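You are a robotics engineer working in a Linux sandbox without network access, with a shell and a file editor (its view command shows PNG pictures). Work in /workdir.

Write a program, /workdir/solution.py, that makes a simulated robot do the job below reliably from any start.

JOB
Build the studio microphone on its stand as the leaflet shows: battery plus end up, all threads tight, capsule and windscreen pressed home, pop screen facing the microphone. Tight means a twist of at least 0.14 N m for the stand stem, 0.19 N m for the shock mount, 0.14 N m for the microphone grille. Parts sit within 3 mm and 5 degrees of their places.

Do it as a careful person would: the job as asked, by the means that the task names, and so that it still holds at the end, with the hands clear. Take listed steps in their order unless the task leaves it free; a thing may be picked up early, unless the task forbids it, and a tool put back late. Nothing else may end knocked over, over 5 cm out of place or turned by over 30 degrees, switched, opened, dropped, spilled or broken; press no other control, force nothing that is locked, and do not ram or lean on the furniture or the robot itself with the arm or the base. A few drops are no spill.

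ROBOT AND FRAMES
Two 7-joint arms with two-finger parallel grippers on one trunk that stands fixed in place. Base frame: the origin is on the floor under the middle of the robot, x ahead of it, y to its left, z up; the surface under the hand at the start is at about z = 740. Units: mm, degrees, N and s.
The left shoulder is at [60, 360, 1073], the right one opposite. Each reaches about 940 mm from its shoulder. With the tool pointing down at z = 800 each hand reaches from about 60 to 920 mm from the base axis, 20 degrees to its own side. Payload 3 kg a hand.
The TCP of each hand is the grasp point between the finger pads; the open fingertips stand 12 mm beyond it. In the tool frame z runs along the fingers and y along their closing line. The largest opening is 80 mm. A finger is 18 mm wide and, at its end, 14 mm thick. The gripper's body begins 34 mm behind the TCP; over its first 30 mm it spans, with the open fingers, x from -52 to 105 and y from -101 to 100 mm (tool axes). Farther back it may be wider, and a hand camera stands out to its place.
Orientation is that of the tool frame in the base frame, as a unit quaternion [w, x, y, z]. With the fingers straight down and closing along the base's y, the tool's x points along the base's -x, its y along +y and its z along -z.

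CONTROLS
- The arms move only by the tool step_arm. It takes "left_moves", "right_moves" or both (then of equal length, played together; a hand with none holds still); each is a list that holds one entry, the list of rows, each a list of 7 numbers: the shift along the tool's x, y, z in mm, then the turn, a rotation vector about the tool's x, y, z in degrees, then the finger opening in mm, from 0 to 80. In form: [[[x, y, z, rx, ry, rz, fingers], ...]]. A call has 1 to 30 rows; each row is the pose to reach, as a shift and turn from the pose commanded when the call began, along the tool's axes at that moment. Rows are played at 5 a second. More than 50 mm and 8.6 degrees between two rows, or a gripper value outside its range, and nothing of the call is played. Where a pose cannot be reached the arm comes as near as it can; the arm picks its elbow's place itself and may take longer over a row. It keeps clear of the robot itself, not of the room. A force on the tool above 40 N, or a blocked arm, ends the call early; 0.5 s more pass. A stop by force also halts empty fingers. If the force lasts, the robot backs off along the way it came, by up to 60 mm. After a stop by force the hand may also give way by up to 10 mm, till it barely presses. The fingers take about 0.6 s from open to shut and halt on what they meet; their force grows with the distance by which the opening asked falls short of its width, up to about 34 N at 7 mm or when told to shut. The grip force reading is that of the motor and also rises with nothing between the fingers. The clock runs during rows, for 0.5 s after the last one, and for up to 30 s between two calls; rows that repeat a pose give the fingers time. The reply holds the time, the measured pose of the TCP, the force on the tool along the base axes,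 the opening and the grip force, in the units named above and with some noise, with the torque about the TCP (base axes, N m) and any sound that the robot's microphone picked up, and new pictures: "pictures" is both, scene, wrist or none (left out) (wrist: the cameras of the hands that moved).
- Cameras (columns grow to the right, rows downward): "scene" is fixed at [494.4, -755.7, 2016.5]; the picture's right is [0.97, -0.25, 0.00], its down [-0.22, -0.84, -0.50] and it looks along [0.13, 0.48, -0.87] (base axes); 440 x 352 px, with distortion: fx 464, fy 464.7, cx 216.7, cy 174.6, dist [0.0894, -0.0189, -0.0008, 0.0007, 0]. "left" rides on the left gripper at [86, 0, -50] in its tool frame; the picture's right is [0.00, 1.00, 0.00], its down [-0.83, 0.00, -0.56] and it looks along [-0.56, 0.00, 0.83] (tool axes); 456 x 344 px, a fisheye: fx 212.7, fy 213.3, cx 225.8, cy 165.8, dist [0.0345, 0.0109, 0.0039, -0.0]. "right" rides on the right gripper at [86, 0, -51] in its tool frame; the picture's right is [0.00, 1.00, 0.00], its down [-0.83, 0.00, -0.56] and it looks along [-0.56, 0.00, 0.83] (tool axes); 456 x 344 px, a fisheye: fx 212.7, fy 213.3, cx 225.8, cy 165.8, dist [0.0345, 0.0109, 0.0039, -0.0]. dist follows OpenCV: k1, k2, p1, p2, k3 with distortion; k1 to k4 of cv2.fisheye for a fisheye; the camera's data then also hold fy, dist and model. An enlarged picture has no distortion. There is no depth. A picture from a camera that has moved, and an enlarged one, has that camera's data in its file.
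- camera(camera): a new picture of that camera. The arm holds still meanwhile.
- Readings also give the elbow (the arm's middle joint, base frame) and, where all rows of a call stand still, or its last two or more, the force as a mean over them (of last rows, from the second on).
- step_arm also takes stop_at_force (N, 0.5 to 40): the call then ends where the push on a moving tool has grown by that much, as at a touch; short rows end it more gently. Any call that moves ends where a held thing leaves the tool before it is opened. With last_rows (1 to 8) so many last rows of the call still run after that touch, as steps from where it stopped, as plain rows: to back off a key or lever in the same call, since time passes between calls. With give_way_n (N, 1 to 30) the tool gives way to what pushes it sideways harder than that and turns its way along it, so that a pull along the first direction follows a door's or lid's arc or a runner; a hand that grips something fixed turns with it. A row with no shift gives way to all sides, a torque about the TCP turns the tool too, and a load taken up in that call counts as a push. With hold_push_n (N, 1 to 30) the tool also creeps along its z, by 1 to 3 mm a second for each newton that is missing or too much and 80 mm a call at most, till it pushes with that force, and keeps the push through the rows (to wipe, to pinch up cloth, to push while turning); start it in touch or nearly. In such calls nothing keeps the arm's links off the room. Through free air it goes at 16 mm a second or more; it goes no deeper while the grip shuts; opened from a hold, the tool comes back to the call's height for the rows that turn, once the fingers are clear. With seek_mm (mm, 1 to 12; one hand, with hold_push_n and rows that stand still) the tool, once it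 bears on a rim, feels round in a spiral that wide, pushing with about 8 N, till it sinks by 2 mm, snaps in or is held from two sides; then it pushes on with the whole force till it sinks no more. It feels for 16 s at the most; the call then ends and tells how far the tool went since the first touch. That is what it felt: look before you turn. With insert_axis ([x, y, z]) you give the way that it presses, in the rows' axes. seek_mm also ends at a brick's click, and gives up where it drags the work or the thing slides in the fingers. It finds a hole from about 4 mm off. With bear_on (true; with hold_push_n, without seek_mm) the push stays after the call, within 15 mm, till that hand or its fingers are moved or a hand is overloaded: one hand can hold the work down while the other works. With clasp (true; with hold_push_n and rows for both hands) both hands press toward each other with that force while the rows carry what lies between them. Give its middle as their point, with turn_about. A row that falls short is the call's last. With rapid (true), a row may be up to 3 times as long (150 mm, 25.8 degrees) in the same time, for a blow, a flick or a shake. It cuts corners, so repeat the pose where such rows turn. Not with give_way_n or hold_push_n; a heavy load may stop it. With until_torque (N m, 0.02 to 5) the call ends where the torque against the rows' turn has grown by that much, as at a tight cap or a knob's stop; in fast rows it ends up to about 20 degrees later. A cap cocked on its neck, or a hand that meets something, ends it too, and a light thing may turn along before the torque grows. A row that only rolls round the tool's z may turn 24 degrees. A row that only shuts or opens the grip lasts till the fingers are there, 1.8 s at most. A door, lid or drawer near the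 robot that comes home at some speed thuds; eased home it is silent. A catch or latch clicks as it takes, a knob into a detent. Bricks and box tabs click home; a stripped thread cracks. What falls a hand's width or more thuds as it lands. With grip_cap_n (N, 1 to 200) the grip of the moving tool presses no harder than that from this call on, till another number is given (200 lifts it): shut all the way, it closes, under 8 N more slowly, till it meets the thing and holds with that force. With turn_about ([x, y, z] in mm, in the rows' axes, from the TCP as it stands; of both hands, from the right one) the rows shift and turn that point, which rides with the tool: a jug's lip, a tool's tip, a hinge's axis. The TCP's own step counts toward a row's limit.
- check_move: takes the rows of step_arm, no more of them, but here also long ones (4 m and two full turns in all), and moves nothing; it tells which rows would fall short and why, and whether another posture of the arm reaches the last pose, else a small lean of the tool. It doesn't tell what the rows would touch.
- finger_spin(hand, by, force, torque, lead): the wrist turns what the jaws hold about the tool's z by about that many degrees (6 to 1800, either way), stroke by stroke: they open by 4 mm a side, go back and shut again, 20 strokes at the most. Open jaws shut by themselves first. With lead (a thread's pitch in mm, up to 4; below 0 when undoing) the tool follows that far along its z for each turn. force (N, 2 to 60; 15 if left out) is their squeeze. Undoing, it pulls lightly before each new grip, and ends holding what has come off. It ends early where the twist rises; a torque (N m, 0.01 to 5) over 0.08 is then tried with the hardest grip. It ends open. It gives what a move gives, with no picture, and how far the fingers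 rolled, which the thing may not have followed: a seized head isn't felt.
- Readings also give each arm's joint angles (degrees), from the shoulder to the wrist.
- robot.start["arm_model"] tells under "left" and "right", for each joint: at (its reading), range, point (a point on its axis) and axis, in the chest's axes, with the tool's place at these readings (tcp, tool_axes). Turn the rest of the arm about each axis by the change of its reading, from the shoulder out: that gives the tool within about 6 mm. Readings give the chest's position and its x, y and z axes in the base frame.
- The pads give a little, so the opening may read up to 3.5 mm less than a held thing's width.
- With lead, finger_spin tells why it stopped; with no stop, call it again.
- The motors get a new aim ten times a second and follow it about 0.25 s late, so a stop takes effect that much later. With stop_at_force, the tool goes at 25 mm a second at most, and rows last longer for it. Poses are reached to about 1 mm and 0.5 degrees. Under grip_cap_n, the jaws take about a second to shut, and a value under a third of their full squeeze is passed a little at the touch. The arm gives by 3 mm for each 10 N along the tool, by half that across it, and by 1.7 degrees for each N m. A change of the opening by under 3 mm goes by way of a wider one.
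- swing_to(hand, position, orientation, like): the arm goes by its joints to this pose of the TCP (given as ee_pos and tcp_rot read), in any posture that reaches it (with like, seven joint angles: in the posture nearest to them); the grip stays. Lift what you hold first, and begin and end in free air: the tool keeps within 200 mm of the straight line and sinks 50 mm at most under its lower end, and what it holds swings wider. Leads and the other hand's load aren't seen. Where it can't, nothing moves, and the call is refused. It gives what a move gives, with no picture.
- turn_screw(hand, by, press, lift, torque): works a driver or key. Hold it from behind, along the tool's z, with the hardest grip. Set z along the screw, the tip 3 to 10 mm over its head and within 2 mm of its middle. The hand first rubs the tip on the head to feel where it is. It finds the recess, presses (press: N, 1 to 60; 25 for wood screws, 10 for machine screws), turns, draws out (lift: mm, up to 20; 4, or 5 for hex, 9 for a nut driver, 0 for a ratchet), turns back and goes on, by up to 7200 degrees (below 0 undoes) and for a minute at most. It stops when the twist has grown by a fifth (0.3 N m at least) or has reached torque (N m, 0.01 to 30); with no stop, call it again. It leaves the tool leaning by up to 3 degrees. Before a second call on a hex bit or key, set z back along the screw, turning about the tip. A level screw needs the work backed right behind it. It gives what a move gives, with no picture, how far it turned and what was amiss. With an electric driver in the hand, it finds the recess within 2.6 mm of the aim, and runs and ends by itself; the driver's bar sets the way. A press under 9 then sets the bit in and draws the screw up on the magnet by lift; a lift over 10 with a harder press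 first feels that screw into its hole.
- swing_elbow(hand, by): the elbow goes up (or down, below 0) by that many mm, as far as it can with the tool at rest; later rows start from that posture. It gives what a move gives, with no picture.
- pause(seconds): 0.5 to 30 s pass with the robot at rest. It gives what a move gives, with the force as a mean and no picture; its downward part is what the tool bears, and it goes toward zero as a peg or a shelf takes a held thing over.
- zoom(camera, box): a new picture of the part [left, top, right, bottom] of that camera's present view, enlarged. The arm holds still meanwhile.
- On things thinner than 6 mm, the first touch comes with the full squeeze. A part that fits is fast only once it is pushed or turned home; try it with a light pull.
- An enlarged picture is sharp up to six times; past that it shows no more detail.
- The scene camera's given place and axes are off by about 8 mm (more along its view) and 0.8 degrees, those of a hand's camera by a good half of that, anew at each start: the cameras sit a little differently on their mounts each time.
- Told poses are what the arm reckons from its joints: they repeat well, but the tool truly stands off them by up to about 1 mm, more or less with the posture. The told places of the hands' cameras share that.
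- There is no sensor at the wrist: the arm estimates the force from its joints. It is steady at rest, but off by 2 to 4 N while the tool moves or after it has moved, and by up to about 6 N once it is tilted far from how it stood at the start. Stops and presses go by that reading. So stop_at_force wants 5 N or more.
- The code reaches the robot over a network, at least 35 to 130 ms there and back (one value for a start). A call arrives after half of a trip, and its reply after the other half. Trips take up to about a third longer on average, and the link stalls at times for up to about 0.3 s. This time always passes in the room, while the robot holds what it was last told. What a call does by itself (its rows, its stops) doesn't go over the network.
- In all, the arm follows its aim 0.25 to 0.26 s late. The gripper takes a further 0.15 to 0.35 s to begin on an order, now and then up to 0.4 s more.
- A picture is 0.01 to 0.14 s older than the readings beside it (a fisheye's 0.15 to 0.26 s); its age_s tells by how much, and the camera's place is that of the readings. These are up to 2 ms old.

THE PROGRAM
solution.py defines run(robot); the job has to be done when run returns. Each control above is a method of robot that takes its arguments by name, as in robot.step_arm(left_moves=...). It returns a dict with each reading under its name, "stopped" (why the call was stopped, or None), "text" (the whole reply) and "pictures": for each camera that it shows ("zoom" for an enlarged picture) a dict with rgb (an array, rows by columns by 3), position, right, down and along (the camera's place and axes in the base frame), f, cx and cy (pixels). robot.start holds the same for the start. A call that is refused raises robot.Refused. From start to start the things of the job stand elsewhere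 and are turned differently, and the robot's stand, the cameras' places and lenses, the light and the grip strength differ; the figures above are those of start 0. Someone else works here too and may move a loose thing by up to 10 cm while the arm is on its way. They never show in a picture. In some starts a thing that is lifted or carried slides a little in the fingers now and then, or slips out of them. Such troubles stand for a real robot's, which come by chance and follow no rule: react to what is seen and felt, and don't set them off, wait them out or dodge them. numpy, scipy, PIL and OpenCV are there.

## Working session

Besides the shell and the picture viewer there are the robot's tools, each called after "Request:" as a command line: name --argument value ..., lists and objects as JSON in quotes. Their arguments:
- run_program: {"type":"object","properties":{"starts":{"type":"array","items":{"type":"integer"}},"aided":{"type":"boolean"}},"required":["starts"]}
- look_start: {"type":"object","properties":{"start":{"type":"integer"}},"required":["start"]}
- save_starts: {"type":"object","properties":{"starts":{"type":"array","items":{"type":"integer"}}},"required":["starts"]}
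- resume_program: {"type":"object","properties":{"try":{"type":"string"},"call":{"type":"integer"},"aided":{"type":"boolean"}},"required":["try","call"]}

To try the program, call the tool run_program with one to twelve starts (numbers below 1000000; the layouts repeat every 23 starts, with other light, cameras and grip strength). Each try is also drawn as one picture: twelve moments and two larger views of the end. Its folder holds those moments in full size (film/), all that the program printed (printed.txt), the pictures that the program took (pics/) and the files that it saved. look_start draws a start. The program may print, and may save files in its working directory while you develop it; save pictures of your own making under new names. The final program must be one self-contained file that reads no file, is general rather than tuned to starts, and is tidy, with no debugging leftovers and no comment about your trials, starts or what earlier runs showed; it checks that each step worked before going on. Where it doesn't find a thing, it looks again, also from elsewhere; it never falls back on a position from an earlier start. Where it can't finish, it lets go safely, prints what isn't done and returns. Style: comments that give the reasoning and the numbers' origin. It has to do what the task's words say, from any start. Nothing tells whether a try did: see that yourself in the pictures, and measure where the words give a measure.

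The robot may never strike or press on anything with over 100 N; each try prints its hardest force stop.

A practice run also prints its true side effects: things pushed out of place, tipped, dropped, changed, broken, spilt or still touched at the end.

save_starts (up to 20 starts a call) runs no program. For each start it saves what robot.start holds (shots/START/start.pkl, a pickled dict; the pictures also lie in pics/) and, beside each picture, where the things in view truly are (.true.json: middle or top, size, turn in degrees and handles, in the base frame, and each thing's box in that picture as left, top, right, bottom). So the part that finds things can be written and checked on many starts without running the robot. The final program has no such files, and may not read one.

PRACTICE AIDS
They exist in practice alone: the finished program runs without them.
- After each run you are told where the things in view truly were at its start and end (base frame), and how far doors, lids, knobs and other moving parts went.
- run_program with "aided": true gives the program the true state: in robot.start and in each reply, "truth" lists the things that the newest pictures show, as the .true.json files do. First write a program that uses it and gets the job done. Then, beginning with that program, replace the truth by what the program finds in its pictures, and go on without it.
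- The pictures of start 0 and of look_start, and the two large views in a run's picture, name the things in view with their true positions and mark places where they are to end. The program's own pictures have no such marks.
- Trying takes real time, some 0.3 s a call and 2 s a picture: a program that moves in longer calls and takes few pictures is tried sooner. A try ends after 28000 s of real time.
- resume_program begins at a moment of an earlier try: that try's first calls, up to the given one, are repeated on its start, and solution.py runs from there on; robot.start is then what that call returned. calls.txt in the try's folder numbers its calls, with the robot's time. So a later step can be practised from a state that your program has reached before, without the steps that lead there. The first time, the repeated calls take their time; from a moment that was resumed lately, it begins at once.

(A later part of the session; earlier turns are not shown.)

```bash
cd /workdir && cat src/b_vision.py src/c_hand.py
```

```text
# ---------------------------------------------------------------- measuring in pictures

def sample(image, pixels, how=cv2.INTER_LINEAR):
    """The image's values at an array of pixels; zero outside."""
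    flat = pixels.reshape(-1, 2).astype(np.float32)
    rows = np.resize(flat, (len(flat) // 1024 + 1, 1024, 2))
    values = cv2.remap(image, rows, None, how).reshape(rows.size // 2, -1)
    return values[:len(flat)].reshape(*pixels.shape[:-1], image.shape[2])


class View:
    """An enlarged picture of a hand's camera, with that camera's corrected place."""

    def __init__(self, picture, hand, grippers):
        self.hand, self.grippers, self.rgb = hand, grippers, picture["rgb"]
        self.f, self.centre = picture["f"], np.array([picture["cx"], picture["cy"]])
        self.told_eye = np.array(picture["position"], float)
        self.told_axes = np.array([picture[k] for k in ("right", "down", "along")]).T
        self.shift = np.zeros(3)        # by how much this arm's reckoning is off here
        self.image = cv2.GaussianBlur(self.rgb.astype(np.float32), (0, 0), 0.8)
        self.tints = cv2.transform(np.log(self.image + 8),
                                   np.array([[1 / 3] * 3, [1, 0, -1], [-0.5, 1, -0.5]]))
        self.fields = {}

    @property
    def eye(self):
        return self.told_eye + self.told_axes @ self.hand.mount[:3] + self.shift

    @property
    def axes(self):
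        return self.told_axes @ rot(self.hand.mount[3:])

    def pixels(self, points):
        q = (points - self.eye) @ self.axes
        return q[..., :2] / np.maximum(q[..., 2:], 1.0) * self.f + self.centre

    def inside(self, pixels):
        return ((pixels > 4) & (pixels < np.array(self.rgb.shape[1::-1]) - 5)).all(-1)

    def shows(self, points):
        return self.inside(self.pixels(points))

    def scale(self, point):
        """Pixels per mm at this point."""
        return self.f / max((point - self.eye) @ self.axes[:, 2], 1.0)

    def tint_match(self, points, tint):
        """How well the mean colour over each set of points fits the tint: 0 to 1.

        Brightness counts little, since it changes with shadow and shine."""
        miss = sample(self.tints, self.pixels(points)).mean(-2) - self.hand.table_tint - tint
        allowed = [0.45, 0.16, 0.09] + np.array([0, 0.25, 0.15]) * length(tint[1:])
        return np.exp(-0.5 * ((miss / allowed) ** 2).sum(-1))

    def edge_strength(self, pixels, across, blur):
        """How well the picture has edges at these pixels that lie square to `across`: -1 to 1.

        Gradients count by their doubled angle, so it doesn't matter which side is darker,
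        and they saturate at a few grey levels, so a faint outline counts like a strong one.
        """
        blur = max(0.5, round(2 * blur) / 2)
        if blur not in self.fields:
            gx, gy = (cv2.Sobel(self.image, -1, *d) / 8 for d in ((1, 0), (0, 1)))
            power = (gx * gx + gy * gy).sum(2)
            field = np.dstack([(gx * gx - gy * gy).sum(2), 2 * (gx * gy).sum(2)])
            field /= (power + 6 + 3 * np.median(power))[..., None]
            self.fields[blur] = cv2.GaussianBlur(field, (0, 0), blur)
        field = sample(self.fields[blur], pixels)
        nx, ny = across[..., 0], across[..., 1]
        return field[..., 0] * (nx * nx - ny * ny) + field[..., 1] * 2 * nx * ny

    def normals(self, points, tangents):
        pixels = self.pixels(points)
        along = unit(self.pixels(points + 0.1 * tangents) - pixels)
        return pixels, along[..., ::-1] * [-1, 1]

    def nearest_edges(self, pixels, across, reach):
        """For each pixel: how far along `across` the best edge lies, and its worth, 0 to 1."""
        steps = np.arange(-reach - 1, reach + 1.1, 0.5)
        line = pixels[:, None] + across[:, None] * steps[:, None]
        aside = 1.5 * across[:, None, ::-1] * [-1, 1]
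        profile = sum(sample(self.image, line + k * aside, cv2.INTER_CUBIC) for k in (-1, 0, 1)) / 3
        slope, steps = length(profile[:, 2:] - profile[:, :-2]), steps[2:-2]
        left, middle, right = slope[:, :-2], slope[:, 1:-1], slope[:, 2:]
        merit = middle * np.exp(-(steps / reach) ** 2) * ((middle > left) & (middle >= right))
        best = np.arange(len(pixels)), merit.argmax(1)
        left, middle, right = left[best], middle[best], right[best]
        bend = np.minimum(left + right - 2 * middle, -1e-6)
        offset = steps[best[1]] + 0.25 * np.clip((left - right) / bend, -1, 1)
        return offset, np.where(merit[best] > 0, middle ** 2 / (middle ** 2 + 40), 0)

    def visible_edges(self, things, others):
        """The things' edges that are in the picture and behind nothing else: points, tangents,
        and how surely they show."""
        found = []
        for thing in things:
            points, tangents, rim = thing.edges(self.eye)
            keep = self.shows(points)
            for other in [*others, *self.grippers]:
                if other is not thing and other.pos is not None and keep.any():
                    keep[keep] = ~other.hides(points[keep], self.eye)
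            found.append(np.c_[points, tangents, 0.3 + 0.7 * rim][keep])
        found = np.vstack(found)
        return found[:, :3], found[:, 3:6], found[:, 6]


class Slack:
    """How far things that move as one may be from where they are thought to be: standard
    deviations of a shift along, and a turn about, three axes through a pivot."""

    def __init__(self, things, shift, turn=(0, 0, 0), axes=np.eye(3), pivot=None):
        self.things, self.axes = things, axes
        self.sigma = np.maximum(np.array([*shift, *turn], float), 1e-3)
        self.pivot = things[0].pos.copy() if pivot is None else pivot
        self.poses = [(thing.pos.copy(), thing.axes.copy()) for thing in things]
        self.change = np.zeros(6)

    def motion(self, changes):
        """The rigid motions of these changes, as turns and offsets."""
        turns = Rotation.from_rotvec(changes[..., 3:] @ self.axes.T, degrees=True).as_matrix()
        return turns, self.pivot + changes[..., :3] @ self.axes.T - turns @ self.pivot

    def apply(self, change):
        self.change = change
        turn, offset = self.motion(change)
        for thing, (pos, axes) in zip(self.things, self.poses):
            thing.put(turn @ pos + offset, turn @ axes)

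    def undo(self):
        self.apply(np.zeros(6))


def sweep(views, slack, others):
    """Tries a grid of poses over 2.5 deviations, then finer ones round the best, and moves the
    things to where most of their edges lie on edges of the pictures."""
    slack.undo()
    edges = [view.visible_edges(slack.things, others) for view in views]
    # A turn counts by how far it moves the farthest point.
    local = (np.vstack([thing.skin() for thing in slack.things]) - slack.pivot) @ slack.axes
    lever = [np.radians(np.hypot(local[:, i - 1], local[:, i - 2]).max()) for i in range(3)]
    mm_per_unit = np.array([1, 1, 1, *lever])
    span, step = 2.5 * slack.sigma * mm_per_unit, 0.4
    while True:
        while np.prod(2 * (span // step) + 1) > 4000:
            step *= 1.1
        lines = [np.arange(-(s // step), s // step + 1) * step for s in span]
        changes = slack.change + grid(*lines) / mm_per_unit
        turns, offsets = slack.motion(changes)
        turns, score = turns.swapaxes(1, 2), np.full(len(changes), 1e-3)
        for view, (points, tangents, sure) in zip(views, edges):
            if len(points):
                pixels, across = view.normals(thin(points, 150) @ turns + offsets[:, None],
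                                              thin(tangents, 150) @ turns)
                blur = 0.5 * step * view.scale(points.mean(0))
                score += view.edge_strength(pixels, across, blur) @ thin(sure, 150)
        slack.apply(changes[np.argmax(score * np.exp(-0.02 * ((changes / slack.sigma) ** 2).sum(1)))])
        if step < 0.6:
            return
        span, step = np.minimum(span, 1.1 * step), step / 2.5


def settle(views, slacks, others, view_slack=None, calibrate=None, reaches=(1.2, 0.7, 0.4, 0.3)):
    """Least-squares fit of things' edges to the pictures' edges, searched ever more narrowly
    (`reaches`, in mm). `view_slack` lets each view shift, since the arms' reckoning is off by
    up to 1 mm; `calibrate` is a hand whose camera's mounting is fitted as well.

    Returns, for each slack, its support: the share of visible edges that the pictures bear out.
    """
    view_slack = view_slack or [0.0] * len(views)
    # The task gives the mounting's error as some 4 mm and 0.5 degrees.
    sigma = np.concatenate([s.sigma for s in slacks] + [[max(v, 1e-3)] * 3 for v in view_slack]
                           + [[4, 4, 4, 0.5, 0.5, 0.5]])
    origin = np.concatenate([np.zeros(6 * len(slacks)), *(v.shift for v in views), np.zeros(6)])
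    origin, first_view = origin * (not calibrate), 6 * len(slacks)
    for reach in reaches:
        rows, misses, worths, shares = [], [], [], []
        for (i, slack), (j, view) in itertools.product(enumerate(slacks), enumerate(views)):
            points, tangents, sure = view.visible_edges(slack.things, others)
            if not len(points):
                continue
            pixels, across = view.normals(points, tangents)
            scale = view.scale(points.mean(0))
            miss, worth = view.nearest_edges(pixels, across, max(2.0, round(reach * scale)))
            # How each miss changes as its point moves, and so with each unknown.
            g = np.stack([((view.pixels(points + 0.01 * e) - pixels) * across).sum(1) / 0.01
                          for e in np.eye(3)], 1)
            row = np.zeros((len(points), len(sigma)))
            pivot = slack.pivot + slack.axes @ slack.change[:3]
            row[:, 6 * i:6 * i + 6] = np.c_[g @ slack.axes,
                                            np.radians(np.cross(points - pivot, g)) @ slack.axes]
            row[:, first_view + 3 * j:first_view + 3 * j + 3] = -g
            if view.hand is calibrate:
                row[:, -6:] = -np.c_[g @ view.axes,
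                                     np.radians(np.cross(points - view.eye, g)) @ view.axes]
            # Misses are counted in units of their expected size: half a pixel of blur, and
            # 0.1 mm for the facets that the round parts really have.
            noise = np.hypot(0.5, 0.1 * scale)
            rows.append(row / noise)
            misses.append(miss / noise)
            worths.append(worth)
            shares.append(np.outer(sure, np.arange(len(slacks)) == i))
        if not rows:
            return np.zeros(len(slacks))
        rows, misses, worths, shares = map(np.concatenate, (rows, misses, worths, shares))
        state = np.concatenate([s.change for s in slacks] + [v.shift for v in views]
                               + [calibrate.mount if calibrate else np.zeros(6)])
        step = np.zeros(len(sigma))
        for width in np.geomspace(max(1.5, 5 * reach), 1.5, 5):
            # Neighbouring points err alike, so eight of them count as one.
            weight = worths / (1 + ((misses - rows @ step) / width) ** 2) ** 2 / 8
            step = np.linalg.solve(rows.T @ (rows * weight[:, None]) + np.diag(sigma ** -2.0),
                                   rows.T @ (weight * misses) - (state - origin) / sigma ** 2)
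        state += step
        for i, slack in enumerate(slacks):
            slack.apply(state[6 * i:6 * i + 6])
        for j, view in enumerate(views):
            view.shift = state[first_view + 3 * j:first_view + 3 * j + 3]
        if calibrate:
            calibrate.mount = state[-6:]
    borne_out = np.minimum(1, 2 * worths) * (np.abs(misses - rows @ step) < 2)
    return borne_out @ shares / np.maximum(shares.sum(0), 15)


def register(view, things, others, doubt=3.0):
    """Shifts a view so that it agrees with where the things are known to be."""
    slack = Slack(things, (doubt, doubt, doubt / 2))
    sweep([view], slack, others)
    view.shift = view.shift - slack.change[:3]
    slack.undo()


def resting_slack(thing, shift, turn):
    """The slack of a thing at rest. One that lies may be propped up on something."""
    if 20 < thing.lean < 160:
        return Slack([thing], (shift, shift, 1.5), (0, 3, turn), rot(thing.yaw * UP), thing.middle)
    return Slack([thing], (shift, shift, 0.4), (0, 0, turn if thing.period else 0))


def confirm(views, thing, others, shift=2.0, turn=2.0):
    """Fits a resting thing near where it is thought to be, in the three views that have it
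    nearest their middle. Returns the support, lessened where the colour is wrong."""
    views = sorted((view for view in views if view.shows(thing.middle)),
                   key=lambda view: length(view.pixels(thing.middle) - view.centre))[:3]
    if not views:
        return 0.0
    slack = resting_slack(thing, shift, turn)
    sweep(views[:1], slack, others)
    for view in views[1:]:
        register(view, [thing], others, 1.5)
    support, = settle(views, [slack], others, [0.0] + [1.0] * (len(views) - 1))
    colour = max(view.tint_match(thin(thing.skin(), 60), thing.tint) for view in views)
    if thing.name == "battery":
        # Its ends differ little in outline, but the plus end is silver and the rest green.
        ends = np.array([[thing.point(end + k) for k in range(5)] for end in (5, 41)])
        minus, plus = sum(sample(view.tints, view.pixels(ends))[..., 2].sum(1) for view in views)
        support *= minus > plus
    for view in views:
        view.shift = np.zeros(3)
    return support * min(1.0, 0.5 + colour)


def search(views, thing, others, spots, lean):
    """Tries the thing on all spots and in all directions, resting at this lean: first by its
    colour, then by its outline. Returns the likeliest pose as (support, pos, axes)."""
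    offset, tipped = thing.rest(lean)
    turn = 7.5 if thing.size > 60 else 12
    seen = [view.shows(spots + (offset + tipped[:, 2] * thing.height / 2) * UP) for view in views]

    # The outline hardly changes within a tile of 90 mm, or within some 10 degrees of view.
    @functools.cache
    def outline(direction):
        thing.put(np.zeros(3), np.eye(3))
        return [thin(a, 90) for a in thing.edges(400 * unit(np.array(direction) + 1e-3))[:2]]

    tiles, found = (spots[:, :2] // 90) @ [1000, 1], []
    for yaw in np.arange(0, 360 if lean == 90 else thing.period or 1, turn):
        axes, feet = rot(yaw * UP) @ tipped, spots + rot(yaw * UP) @ offset
        colour = np.zeros((len(views), len(spots)))
        for view, shown, match in zip(views, seen, colour):
            match[shown] = view.tint_match(feet[shown, None] + thin(thing.own_skin, 24) @ axes.T,
                                           thing.tint)
        likely = colour.max(0) > 0.4
        for tile in np.unique(tiles[likely]):
            these = likely & (tiles == tile)
            middle, score = feet[these].mean(0), np.zeros((len(views) + 1, these.sum()))
            for i in np.flatnonzero(colour[:, these].max(1) > 0.2):
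                view = views[i]
                direction = tuple(np.round(6 * unit((view.eye - middle) @ axes)))
                points, tangents = (a @ axes.T for a in outline(direction))
                strength = view.edge_strength(view.pixels(points + feet[these, None]),
                                              view.normals(points + middle, tangents)[1],
                                              max(1.5, thing.size / 30) * view.scale(middle))
                score[i] = strength.mean(1) * colour[i, these] ** 0.3
            score = np.sort(score, 0)[-2:].sum(0)
            found.append((score.max(), feet[these][score.argmax()], axes))
    found.sort(key=lambda f: -f[0])
    fits = [(0.0, None, np.eye(3))]
    for score, pos, axes in found[:8]:
        if score < 0.6 * found[0][0] and max(fit[0] for fit in fits) > 0.6:
            break
        thing.put(pos, axes)
        support = confirm(views, thing, others, max(2.0, thing.size / 25), turn / 3)
        # Two things can't be in the same place.
        core = thin(thing.skin(), 200)
        if all((other.distance(core) < -2.5).mean() < 0.05 for other in others
               if other is not thing and other.pos is not None):
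            fits.append((support, thing.pos, thing.axes))
    thing.pos = None
    return max(fits, key=lambda f: f[0])


# ---------------------------------------------------------------- the hands

CAMERA_AT = np.array([86.0, 0.0, -50.0])    # in the tool frame, from the task
CAMERA_PITCH = 56.0                         # it looks this far below level with the tool upright
# From the robot's arm model: the links, the way from the TCP back to the wrist's last bend,
# and that bend's offset from the tool's axis.
UPPER_ARM, FOREARM, TOOL_LENGTH, WRIST_OFFSET = 326.6, 392.8, 207.0, 88.0


def attitude(yaw, tilt):
    """Tool axes with the closing line level: the camera looks along the bearing `yaw`, and the
    fingers lean that way by `tilt` from straight down (below 0 they lean back at the camera)."""
    return rot(yaw * UP) @ rot([0, -tilt, 0]) * [-1, 1, -1]


def backed(pose, back, up=0.0):
    """The pose drawn back along the fingers, and raised."""
    return pose + [*(up * UP - back * attitude(*pose[3:])[:, 2]), 0, 0]


class Hand:
    """One arm. A pose is five numbers: the TCP's x, y, z, then yaw and tilt."""

    def __init__(self, robot, side):
        self.robot, self.side = robot, side
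        self.outward = 1 if side == "left" else -1
        self.shoulder = np.add(robot.start["chest position"],
                               robot.start["arm_model"][side]["point"][0])
        self.mount = np.zeros(6)        # correction of the camera's told place and axes
        self.table_tint = self.held = self.other = self.rest_joints = None
        self.snapped = False            # whether a part was heard to snap home
        self.read(robot.start)
        self.grip = min(self.width, 80.0)
        start = robot.start["pictures"][side]
        self.lens = start["f"], np.array([start["cx"], start["cy"]]), start["dist"][0]
        self.picture_size = np.array(start["rgb"].shape[1::-1])
        self.camera_axes = self.axes.T @ np.array([start[k] for k in ("right", "down", "along")]).T

    def pose_of(self, pos, axes):
        """The pose with these axes, or many at once. Its yaw is the one within the range of the
        last joint, which goes 209 degrees inward from the arm's own direction and 119 outward."""
        yaw, middle = bearing(axes[..., 1]) - 90, bearing(pos - self.shoulder) - 45 * self.outward
        tilt = np.degrees(np.arctan2(dot(axes[..., 2], level(yaw)), -axes[..., 2, 2]))
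        return np.array([*pos.T, middle + wrap(yaw - middle), tilt]).T

    def posture(self, poses):
        """The arm with its elbow up at each of these poses: how awkward that is (inf: out of
        reach), where its wrist and elbow are, and how far the wrist is bent."""
        tcp, yaw, tilt = poses[:, :3], poses[:, 3], np.radians(poses[:, 4:])
        x = -np.cos(tilt) * level(yaw) - np.sin(tilt) * UP
        z = np.sin(tilt) * level(yaw) - np.cos(tilt) * UP
        flange, elbow = tcp - TOOL_LENGTH * z, self.shoulder + 200 * UP
        for _ in range(3):
            offset = unit(elbow - flange - dot(elbow - flange, z)[:, None] * z)
            wrist = flange + WRIST_OFFSET * offset
            span, way = length(wrist - self.shoulder), unit(wrist - self.shoulder)
            along = np.minimum((span ** 2 + UPPER_ARM ** 2 - FOREARM ** 2) / (2 * span), UPPER_ARM)
            elbow = (self.shoulder + along[:, None] * way
                     + np.sqrt(UPPER_ARM ** 2 - along ** 2)[:, None] * unit(UP - way[:, 2:] * way))
        bend = np.degrees(np.arctan2(dot(elbow - wrist, offset), dot(wrist - elbow, z)))
        turn = (yaw - bearing(tcp - self.shoulder)) * self.outward
        roll = np.degrees(np.arctan2(dot(np.cross(x, offset), z), dot(x, offset))) * self.outward
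        roll = turn + wrap(roll - turn)
        cost = (np.abs(poses[:, 4]) / 2 + np.abs(roll) / 10
                + np.maximum(span - 705, 0) + np.maximum(30 - bend, 0))
        cost[(span > UPPER_ARM + FOREARM - 2) | (np.abs(roll + 45) > 152) | (bend < 0)] = np.inf
        return cost, wrist, elbow, bend

    def balls(self, pose):
        """Balls that cover the wrist and the forearm, each as x, y, z and radius."""
        _, (wrist,), (elbow,), (bend,) = self.posture(pose[None])
        z = attitude(*pose[3:])[:, 2]
        flange = pose[:3] - TOOL_LENGTH * z
        offset = unit(wrist - flange)
        side, balls = np.cross(offset, z), [(*(pose[:3] - back * z), 52) for back in (165, 245)]
        # The forearm bulges out beside the wrist, on the right with either arm. The robot
        # avoids a straight wrist by rolling it to either side.
        for way, bulge in ((offset, side), (side, -offset), (-side, offset))[:3 if bend < 25 else 1]:
            wrist = flange + WRIST_OFFSET * way
            arm = elbow - wrist
            balls += [(*wrist, 60), (*(wrist + 80 * bulge), 52), (*(wrist + 80 * bulge + arm / 4), 38),
                      *((*(wrist + share * arm), 65) for share in (0.5, 0.75, 1))]
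        return np.array(balls)

    def read(self, reply):
        self.reply = reply
        self.pos = np.array(reply[self.side + "_ee_pos"], float)
        self.axes = Rotation.from_quat(np.roll(reply[self.side + "_tcp_rot"], -1)).as_matrix()
        self.pose = self.pose_of(self.pos, self.axes)
        self.width = reply[self.side + "_width"]
        self.joints = reply[self.side + "_joint angles"]
        self.twist = reply[self.side + "_torque"][2]
        if self.held:
            self.held.put(self.pos + self.axes @ self.held_at, self.axes @ self.held_axes)

    def hold(self, thing):
        """From now on the thing rides with the tool, as it stands now."""
        self.held = thing
        self.held_at = (thing.pos - self.pos) @ self.axes
        self.held_axes = self.axes.T @ thing.axes

    def call(self, control, **arguments):
        reply = getattr(self.robot, control)(**arguments)
        for hand in (self, self.other):
            hand.read(reply)
        self.snapped |= "snap" in reply["text"]
        if self.held and self.width < self.held_width - 4:
            lost, self.held = self.held, None
            lost.pos = None
            raise Setback(f"the {lost.name} slipped out of the fingers")
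        return reply

    def step(self, rows, **options):
        """Plays rows of shifts and turns with the present grip. Returns why it was stopped."""
        rows = [[float(v) for v in (*row, self.grip)] for row in rows]
        return self.call("step_arm", **{self.side + "_moves": [rows]}, **options)["stopped"]

    def rows(self, poses):
        return [(*(pose[:3] - self.pos) @ self.axes, *rotvec(self.axes.T @ attitude(*pose[3:])))
                for pose in poses]

    def move(self, *poses, step=35.0, rest=0, **options):
        """Goes in straight lines through the poses, `step` mm a row, and rests some rows.
        Returns why it was stopped."""
        path = [self.pose]
        for pose in poses:
            way = pose - path[-1]
            count = max(length(way[:3]) / step, length(way[3:]) / 7.5)
            path += list(np.linspace(path[-1], pose, int(count) + 2)[1:])
        path = path[1:] + path[-1:] * rest
        for first in range(0, len(path), 30):
            stopped = self.step(self.rows(path[first:first + 30]), **options)
            if stopped:
                return stopped
        return None

    def go(self, *poses, within=1.5, **options):
        """A move through free air, which has to arrive."""
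        for path in (poses, poses[-1:]):
            stopped = self.move(*path, rest=1, **options)
            if stopped:
                raise Setback(f"the {self.side} hand was stopped: {stopped}")
            if length((self.pose - poses[-1]) * [1, 1, 1, 0.7, 0.7]) < within:
                return
        if length(self.pose - poses[-1]) > 2 * within:
            raise Setback(f"the {self.side} hand falls short of its goal")

    def slide_in(self, pose, way):
        """Brings the open fingers round something, going the last `way` along them, gently."""
        self.go(backed(pose, way), within=6)
        if self.move(pose, step=5, rest=1, stop_at_force=10):
            raise Setback(f"the {self.side} hand met something")
        if length(self.pose - pose) > 1:
            self.go(pose)

    def roll_to(self, yaw, step, pitch=0.0, **options):
        """Turns the upright hand about its own axis, following a thread of this pitch.
        Returns why it was stopped."""
        angle = self.pose[3] - yaw
        angles = np.linspace(0, angle, int(abs(angle) / step) + 2)[1:]
        return self.step([(0, 0, a * pitch / 360, 0, 0, a) for a in angles], **options)

    def straighten(self):
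        """At the rest pose: takes the elbow back to where it first was there. It drifts aside
        in strongly tilted moves, and `posture` would no longer hold."""
        self.rest_joints = self.rest_joints or self.joints
        if np.abs(np.subtract(self.joints, self.rest_joints)).max() > 10:
            self.call("swing_to", hand=self.side, position=self.reply[self.side + "_ee_pos"],
                      orientation=self.reply[self.side + "_tcp_rot"], like=self.rest_joints)

    def fingers(self, opening, **options):
        self.grip = float(np.clip(opening, 0, 80))
        self.step([np.zeros(6)], **options)

    def close(self, width, squeeze):
        """Shuts the fingers on something this wide; the pads give by up to 3.5 mm."""
        self.fingers(0, grip_cap_n=squeeze)
        self.held_width = self.width
        if not width - 4.5 < self.width < width + 3:
            raise Setback(f"the fingers shut to {self.width} mm, not {width}")

    def gripper(self):
        thing = Thing("gripper", gripper_shapes(round(self.width)))
        thing.put(self.pos, self.axes)
        return thing

    def zoom(self, point, radius):
        """An enlarged picture of what lies within `radius` of the point."""
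        f, centre, k1 = self.lens
        q = ((point - self.pos) @ self.axes - CAMERA_AT) @ self.camera_axes
        angle = np.arctan2(length(q[:2]), q[2])
        middle = centre + f * angle * (1 + k1 * angle ** 2) * unit(q[:2])
        # Six times is all the detail that there is; past 130 pixels the corners stretch badly.
        half = np.clip(f * np.arctan(radius / length(q)), self.picture_size[0] / 12, 130)
        middle = np.clip(middle, half, self.picture_size - half)
        box = [float(v) for v in (*(middle - half), *(middle + half))]
        picture = self.robot.zoom(camera=self.side, box=box)["pictures"]["zoom"]
        return View(picture, self, [self.gripper(), self.other.gripper()])
```

```bash
cd /workdir && cat src/d_plan.py
```

```text
# ---------------------------------------------------------------- planning

APPROACH = 50.0         # a hand comes and leaves along its fingers for this far
# A hold in the part's own frame, with the fingers' opening on the way there.
Grasp = namedtuple("Grasp", "cost width opening tcp axes")
# A hand's pose for a hold. It uses the part's symmetry `turn`, and stays `lift` too high.
Stance = namedtuple("Stance", "cost pose turn lift", defaults=(None, 0, 0))
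Plan = namedtuple("Plan", "cost hand grasp pick place")


@functools.cache
def grasps(part):
    """Every way to hold the part with enough of it between the pads and none at the palm."""
    found, tilts = [], (0, 10, 18, 26, 34, 42, 48, 56, 65, 90, 115, 135)
    for grip in part.grips:
        for height, tilt, side, aside in itertools.product(grip.heights, tilts, (1, -1),
                                                           (0, 5, 9, 11.5)):
            facing = rot(grip.phase * UP)
            axes = facing @ attitude(0, side * tilt)
            tcp = height * UP - grip.back * axes[:, 2] - side * aside * facing[:, 0]
            overlap = 0 if aside else 18
            if grip.band:
                # The pads are 18 mm square and reach 12 mm beyond the TCP.
                axis = (np.arange(*grip.band)[:, None] * UP - tcp) @ axes
                overlap = (np.abs(axis[:, ::2] - [0, 3]) < 9).all(1).sum()
            if overlap < 6 or (tilt == 0 and side < 0) or (tilt < 30 and aside > 5):
                continue
            local, shapes = (part.own_skin - tcp) @ axes, gripper_shapes(round(grip.width) + 2)
            room = np.array([shape.distance(local).min() for shape in shapes])
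            if room[:6].min() > 3 and room[6:].min() > 0:
                cost = aside + max(0, 14 - overlap) / 2 + 2 * grip.heights.index(height)
                found += [Grasp(cost + extra, grip.width, round(grip.width) + gap, tcp, axes)
                          for gap, extra in ((14, 0), (8, 12))]
    return found


@functools.cache
def symmetries(period):
    turns = np.arange(0, 360, period or 5)
    return turns, np.array([rot(turn * UP) for turn in turns])


@functools.cache
def gripper_points(opening):
    return np.vstack([shape.skin(40) for shape in gripper_shapes(opening)])


class Planner:
    """Chooses hands, holds and ways that keep clear of everything."""

    def __init__(self, hands, things, parts):
        self.hands, self.things, self.parts = hands, things, parts
        self.area, self.walls = None, []

    def fence_in(self):
        """What stands beside the kit is not known, so the hands keep within 90 mm of the kit's
        own area, unless they are 160 mm over the table."""
        spread = np.vstack([thing.skin()[:, :2] for thing in self.things
                            if thing.pos is not None and thing.tint])
        self.area = low, high = spread.min(0), spread.max(0)
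        self.walls = [Block((low[0], high[1] + 90, 0), (1300, 1200, TABLE + 160)),
                      Block((low[0], -1200, 0), (1300, low[1] - 90, TABLE + 160))]

    def obstacles(self, *but):
        return np.vstack([thing.skin() for thing in self.things
                          if thing not in but and thing.pos is not None])

    def room(self, hand, pose, opening, obstacles):
        """How far the arm at this pose stays from everything, less a margin: 1.5 mm for the
        fingers, whose place is measured, 5 mm for the hand's body, 10 for the arm."""
        axes, balls = attitude(*pose[3:]), hand.balls(pose)
        outline = gripper_points(opening) @ axes.T + pose[:3]
        margin = np.where(gripper_points(opening)[:, 2] > -30, 1.0, 5.0)
        room = min((outline[:, 2] - margin).min(), (balls[:, 2] - balls[:, 3]).min() - 10) - TABLE
        if room < 0:
            return room
        room = 40.0
        for wall in self.walls:
            # A wall is only a guess, so it is given a wide berth where that is possible.
            room = min(room, wall.distance(outline).min() / 4,
                       (wall.distance(balls[:, :3]) - balls[:, 3]).min() / 4)
        local = obstacles[cdist([pose[:3] + axes @ [25, 0, -70]], obstacles)[0] < 170]
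        local = (local - pose[:3]) @ axes
        local = local[(np.abs(local - [25, 0, -100]) < [105, 130, 140]).all(1)]
        for shape, margin in zip(gripper_shapes(opening), [5] * 6 + [1.5] * 4):
            room = min(room, shape.distance(local).min(initial=50) - margin)
        return min(room, (cdist(balls[:, :3], obstacles[::7]).min(1) - balls[:, 3]).min() - 10)

    def risk(self, hand, pose, grasp, mate, obstacles):
        """The cost of being close to things at a hold, coming open and leaving shut, or the
        other way round: inf where the arm would touch. Being close to the mate costs nothing."""
        least, shut = np.inf, round(grasp.width)
        for back, up, opening in ((0, 0, grasp.opening), (0, 0, shut), (25, 0, grasp.opening),
                                  (APPROACH, 0, grasp.opening), (0, 25, shut), (0, 60, shut),
                                  (APPROACH, 50, grasp.opening), (0, 110, shut)):
            least = min(least, self.room(hand, backed(pose, back, up), opening, obstacles))
            if least < 0 or self.room(hand, backed(pose, back, up), opening, mate) < 0:
                return np.inf
        return 25 / (1 + least / 4)

    @staticmethod
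    def watch_pose(hand, point):
        """Where a hand looks at a point of the stand from its own side, clear of the other
        hand and 270 mm over the table."""
        yaw, eye_height = -50 * hand.outward, max(point[2] + 130, TABLE + 300)
        tilt = CAMERA_PITCH - 10 - np.degrees(np.arctan2(eye_height - point[2], 380))
        eye = np.array([*(point - 380 * level(yaw))[:2], eye_height])
        return np.array([*(eye - attitude(yaw, tilt) @ CAMERA_AT), yaw, tilt])

    @staticmethod
    def peering_pose(hand, point):
        """Where a hand has its camera straight over a point of the stand."""
        ways = np.array([attitude(yaw, 0) for yaw in range(0, 360, 15)])
        poses = hand.pose_of(point + 140 * UP - ways @ CAMERA_AT, ways)
        return poses[hand.posture(poses)[0].argmin()]

    def stances(self, hand, part, grasp, pos, axes, watched=False):
        """The reachable stances for this hold on the part at this place, cheapest first."""
        turns, turned = symmetries(part.period)
        tools = axes @ turned @ grasp.axes
        poses = hand.pose_of(pos + axes @ turned @ grasp.tcp, tools)
        costs, wrists, _, _ = hand.posture(poses)
        costs[(np.abs(tools[:, 2, 1]) > 0.1) | (tools[:, 2, 2] > -0.3)] = np.inf
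        if watched:
            # Two cameras measure best when they look square to each other, and a camera that
            # is tipped forward sees only the top of what its hand holds.
            watch = self.watch_pose(hand.other, pos)
            costs += 25 * np.abs(level(poses[:, 3]) @ level(watch[3])) + 90 * (poses[:, 4] < -1)
            costs[length(wrists - watch[:3]) < 270] = np.inf
        return [Stance(costs[i], poses[i], turns[i]) for i in np.argsort(costs) if costs[i] < np.inf]

    def safest(self, hand, part, grasp, stances, limit=np.inf, slide=0):
        """The stance that is cheapest with its risk, if under `limit`; else one without a pose."""
        best = Stance(np.inf)
        around = stances and stances[0].cost < limit and (
            part.mate.skin(), self.obstacles(part, part.mate))
        for cost, pose, turn, _ in stances:
            if cost >= min(limit, best.cost):
                break
            for lift in range(0, slide + 1, 2):
                total = cost + lift / 2 + self.risk(hand, backed(pose, 0, lift), grasp, *around)
                if total < min(limit, best.cost):
                    best = Stance(total, backed(pose, 0, lift), turn, lift)
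                if total < np.inf:
                    break
        return best

    def transfer(self, part, pos, axes, limit=np.inf, final=False):
        """The cheapest plan under `limit` that takes the part to this place, or None."""
        options, best = [], None
        for grasp, hand in itertools.product(grasps(part), self.hands):
            picks = self.stances(hand, part, grasp, part.pos, part.axes)
            places = picks and self.stances(hand, part, grasp, pos, axes, final)
            if places:
                options.append((grasp.cost + picks[0].cost + places[0].cost,
                                hand, grasp, picks, places))
        for least, hand, grasp, picks, places in sorted(options, key=lambda option: option[0]):
            if least >= limit:
                break
            pick = self.safest(hand, part, grasp, picks, limit - grasp.cost - places[0].cost)
            if pick.pose is not None:
                place = self.safest(hand, part, grasp, places, limit - grasp.cost - pick.cost,
                                    part.slide if final else 0)
                if place.pose is not None:
                    limit = grasp.cost + pick.cost + place.cost
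                    best = Plan(limit, hand, grasp, pick, place)
        return best

    def direct(self, part, limit=np.inf):
        """The plan that takes the part to its place once the earlier parts are in theirs."""
        earlier = [(p, p.pos, p.axes) for p in self.parts[:self.parts.index(part)]]
        for other, _, _ in earlier:
            other.put(*other.place(other.seat))
        plan = self.transfer(part, *part.place(part.stop), limit, final=True)
        for other, pos, axes in earlier:
            other.pos, other.axes = pos, axes
        return plan

    def rests(self, part):
        """Poses of the part on the table, well away from other things and near both arms."""
        low, high = self.area
        spots = grid(np.arange(low[0] + 30, high[0], 15), np.arange(low[1], high[1], 15), [TABLE])
        free = cKDTree(self.obstacles(part)[:, :2]).query(spots[:, :2])[0]
        near = np.sort([length((spots - hand.shoulder)[:, :2]) for hand in self.hands], axis=0)
        merit = np.minimum(free, 100) - np.maximum(near[1] - 740, 0) / 4 - np.abs(near[0] - 620) / 8
        merit[free < part.size + 15] = -np.inf
        for _ in range(8):
            spot = spots[merit.argmax()]
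            if merit.max() == -np.inf:
                return
            merit[length(spots - spot) < 70] = -np.inf
            yield spot, np.eye(3)
            offset, tipped = part.rest(90)
            for hand in self.hands:
                # A lying part is best picked up with its foot away from the arm.
                facing = rot((bearing(spot - hand.shoulder) + 180) * UP)
                yield spot + facing @ offset, facing @ tipped

    def detour(self, part, limit):
        """A plan that only moves the part to a spot from where it can be taken better, if both
        moves together cost less than `limit`. Returns it with the part's pose there."""
        now, best = (part.pos, part.axes), None
        if limit < 60 or not self.transfer(part, *now, limit):
            return None
        for count, rest in enumerate(list(self.rests(part))):
            if best and count % 3 == 0 and limit < 200:
                break
            first = self.transfer(part, *rest, limit - 30)
            if first:
                part.put(*rest)
                second = self.direct(part, limit - first.cost)
                part.put(*now)
                if second:
                    limit, best = first.cost + second.cost, (first, rest)
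        return best

    def in_the_way(self, part):
        """The loose part nearby without which this one could be taken, or None."""
        later = [other for other in self.parts[self.parts.index(part) + 1:]
                 if other.pos is not None and length(other.pos - part.pos) < 200]
        for other in sorted(later, key=lambda other: length(other.pos - part.pos)):
            was, other.pos = other.pos, None
            free = self.direct(part) or self.detour(part, np.inf)
            other.pos = was
            if free and self.detour(other, np.inf):
                return other
        return None

    def skyline(self, but, berth):
        """How high things reach over each square of 10 mm, the loose ones `berth` squares wider."""
        tops = np.full((140, 240), TABLE, np.float32)
        for points, wider in [*((thing.skin(), berth if thing.tint else 3) for thing in self.things
                                if thing.pos is not None and thing is not but),
                              *((wall.skin(10), 0) for wall in self.walls)]:
            layer = np.zeros_like(tops)
            np.maximum.at(layer, self.squares(points), points[:, 2])
            disc = cv2.getStructuringElement(cv2.MORPH_ELLIPSE, (2 * wider + 3,) * 2)
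            tops = np.maximum(tops, cv2.dilate(layer, disc))
        return tops

    @staticmethod
    def squares(points):
        return tuple(np.clip(points[:, :2] // 10 + [0, 120], 0, [139, 239]).astype(int).T)

    def route(self, hand, goal):
        """Poses that go up, across and down until they are over the goal, 20 mm over everything.

        An empty hand allows for things having been moved by 100 mm, if it can reach that high.
        A load is kept as low as it can be, so that it doesn't fall far if it slips."""
        way = goal - hand.pose
        line = np.linspace(hand.pose, goal, int(max(length(way[:2]) / 30, length(way[3:]) / 7)) + 2)
        points = gripper_points(round(hand.width))
        if hand.held:
            load = thin(hand.held.own_skin, 150) @ hand.held_axes.T + hand.held_at
            points = np.vstack([points, load])
        underside = unit(grid([-1, 0, 1], [-1, 0, 1], [-0.6]))
        arms = [np.vstack([points @ attitude(*pose[3:]).T + pose[:3],
                           *(ball[:3] + ball[3] * underside for ball in hand.balls(pose))])
                for pose in line]
        for berth in (1,) if hand.held else (10, 5, 1):
            tops, path = self.skyline(hand.held, berth), line.copy()
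            needed = line[:, 2] + [20 + (tops[self.squares(arm)] - arm[:, 2]).max() for arm in arms]
            if not hand.held:
                needed = np.maximum(needed + berth, line[:, 2])
            needed = np.r_[max(needed[0], hand.pos[2]), needed, max(needed[-1], goal[2])]
            # One rise and one descent, each a step early or late, since the arm cuts corners.
            path[:, 2] = np.minimum(np.maximum.accumulate(needed)[2:],
                                    np.maximum.accumulate(needed[::-1])[::-1][:-2])
            if (length(hand.posture(path)[1] - hand.shoulder) < UPPER_ARM + FOREARM).all():
                break
        return path

    def stroke(self, hand, part):
        """The longest free turn of an upright hand round the part: its first and last yaw."""
        tcp, obstacles = part.point(part.thread.height), self.obstacles(part)
        opening, best, run = round(part.grips[0].width) + 12, [], []
        for yaw in bearing(tcp - hand.shoulder) + np.arange(96, -97, -6):
            pose = np.array([*tcp, yaw, 0])
            free = hand.posture(pose[None])[0][0] < np.inf and self.room(
                hand, backed(pose, 0, part.seat - part.level), opening, obstacles) > 3
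            run = run + [yaw] if free else []
            best = max(best, run, key=len)
        if len(best) < 6:
            raise Setback(f"there is no room to turn the {part.name}")
        return best[0], best[-1]

    def steadying(self, hand, body):
        """A level pose that takes the body between the name cube and the ring, camera down."""
        obstacles, options = self.obstacles(body), []
        for yaw, short in itertools.product(-hand.outward * np.arange(10, 150, 5), (3, 5, 7)):
            pose = np.array([*(body.point(79.5) - short * level(yaw)), yaw, 90])
            room = min(self.room(hand, backed(pose, back, up), 50, obstacles)
                       for back, up in ((0, 0), (40, 0), (80, 0), (80, 50)))
            if room > 0:
                options.append((hand.posture(pose[None])[0][0] + abs(abs(yaw) - 75) / 3 + 3 * short
                                + 25 / (1 + room / 4), pose))
        cost, pose = min(options, key=lambda option: option[0], default=(np.inf, None))
        if cost == np.inf:
            raise Setback(f"the {hand.side} hand can't hold the body")
        return pose
```

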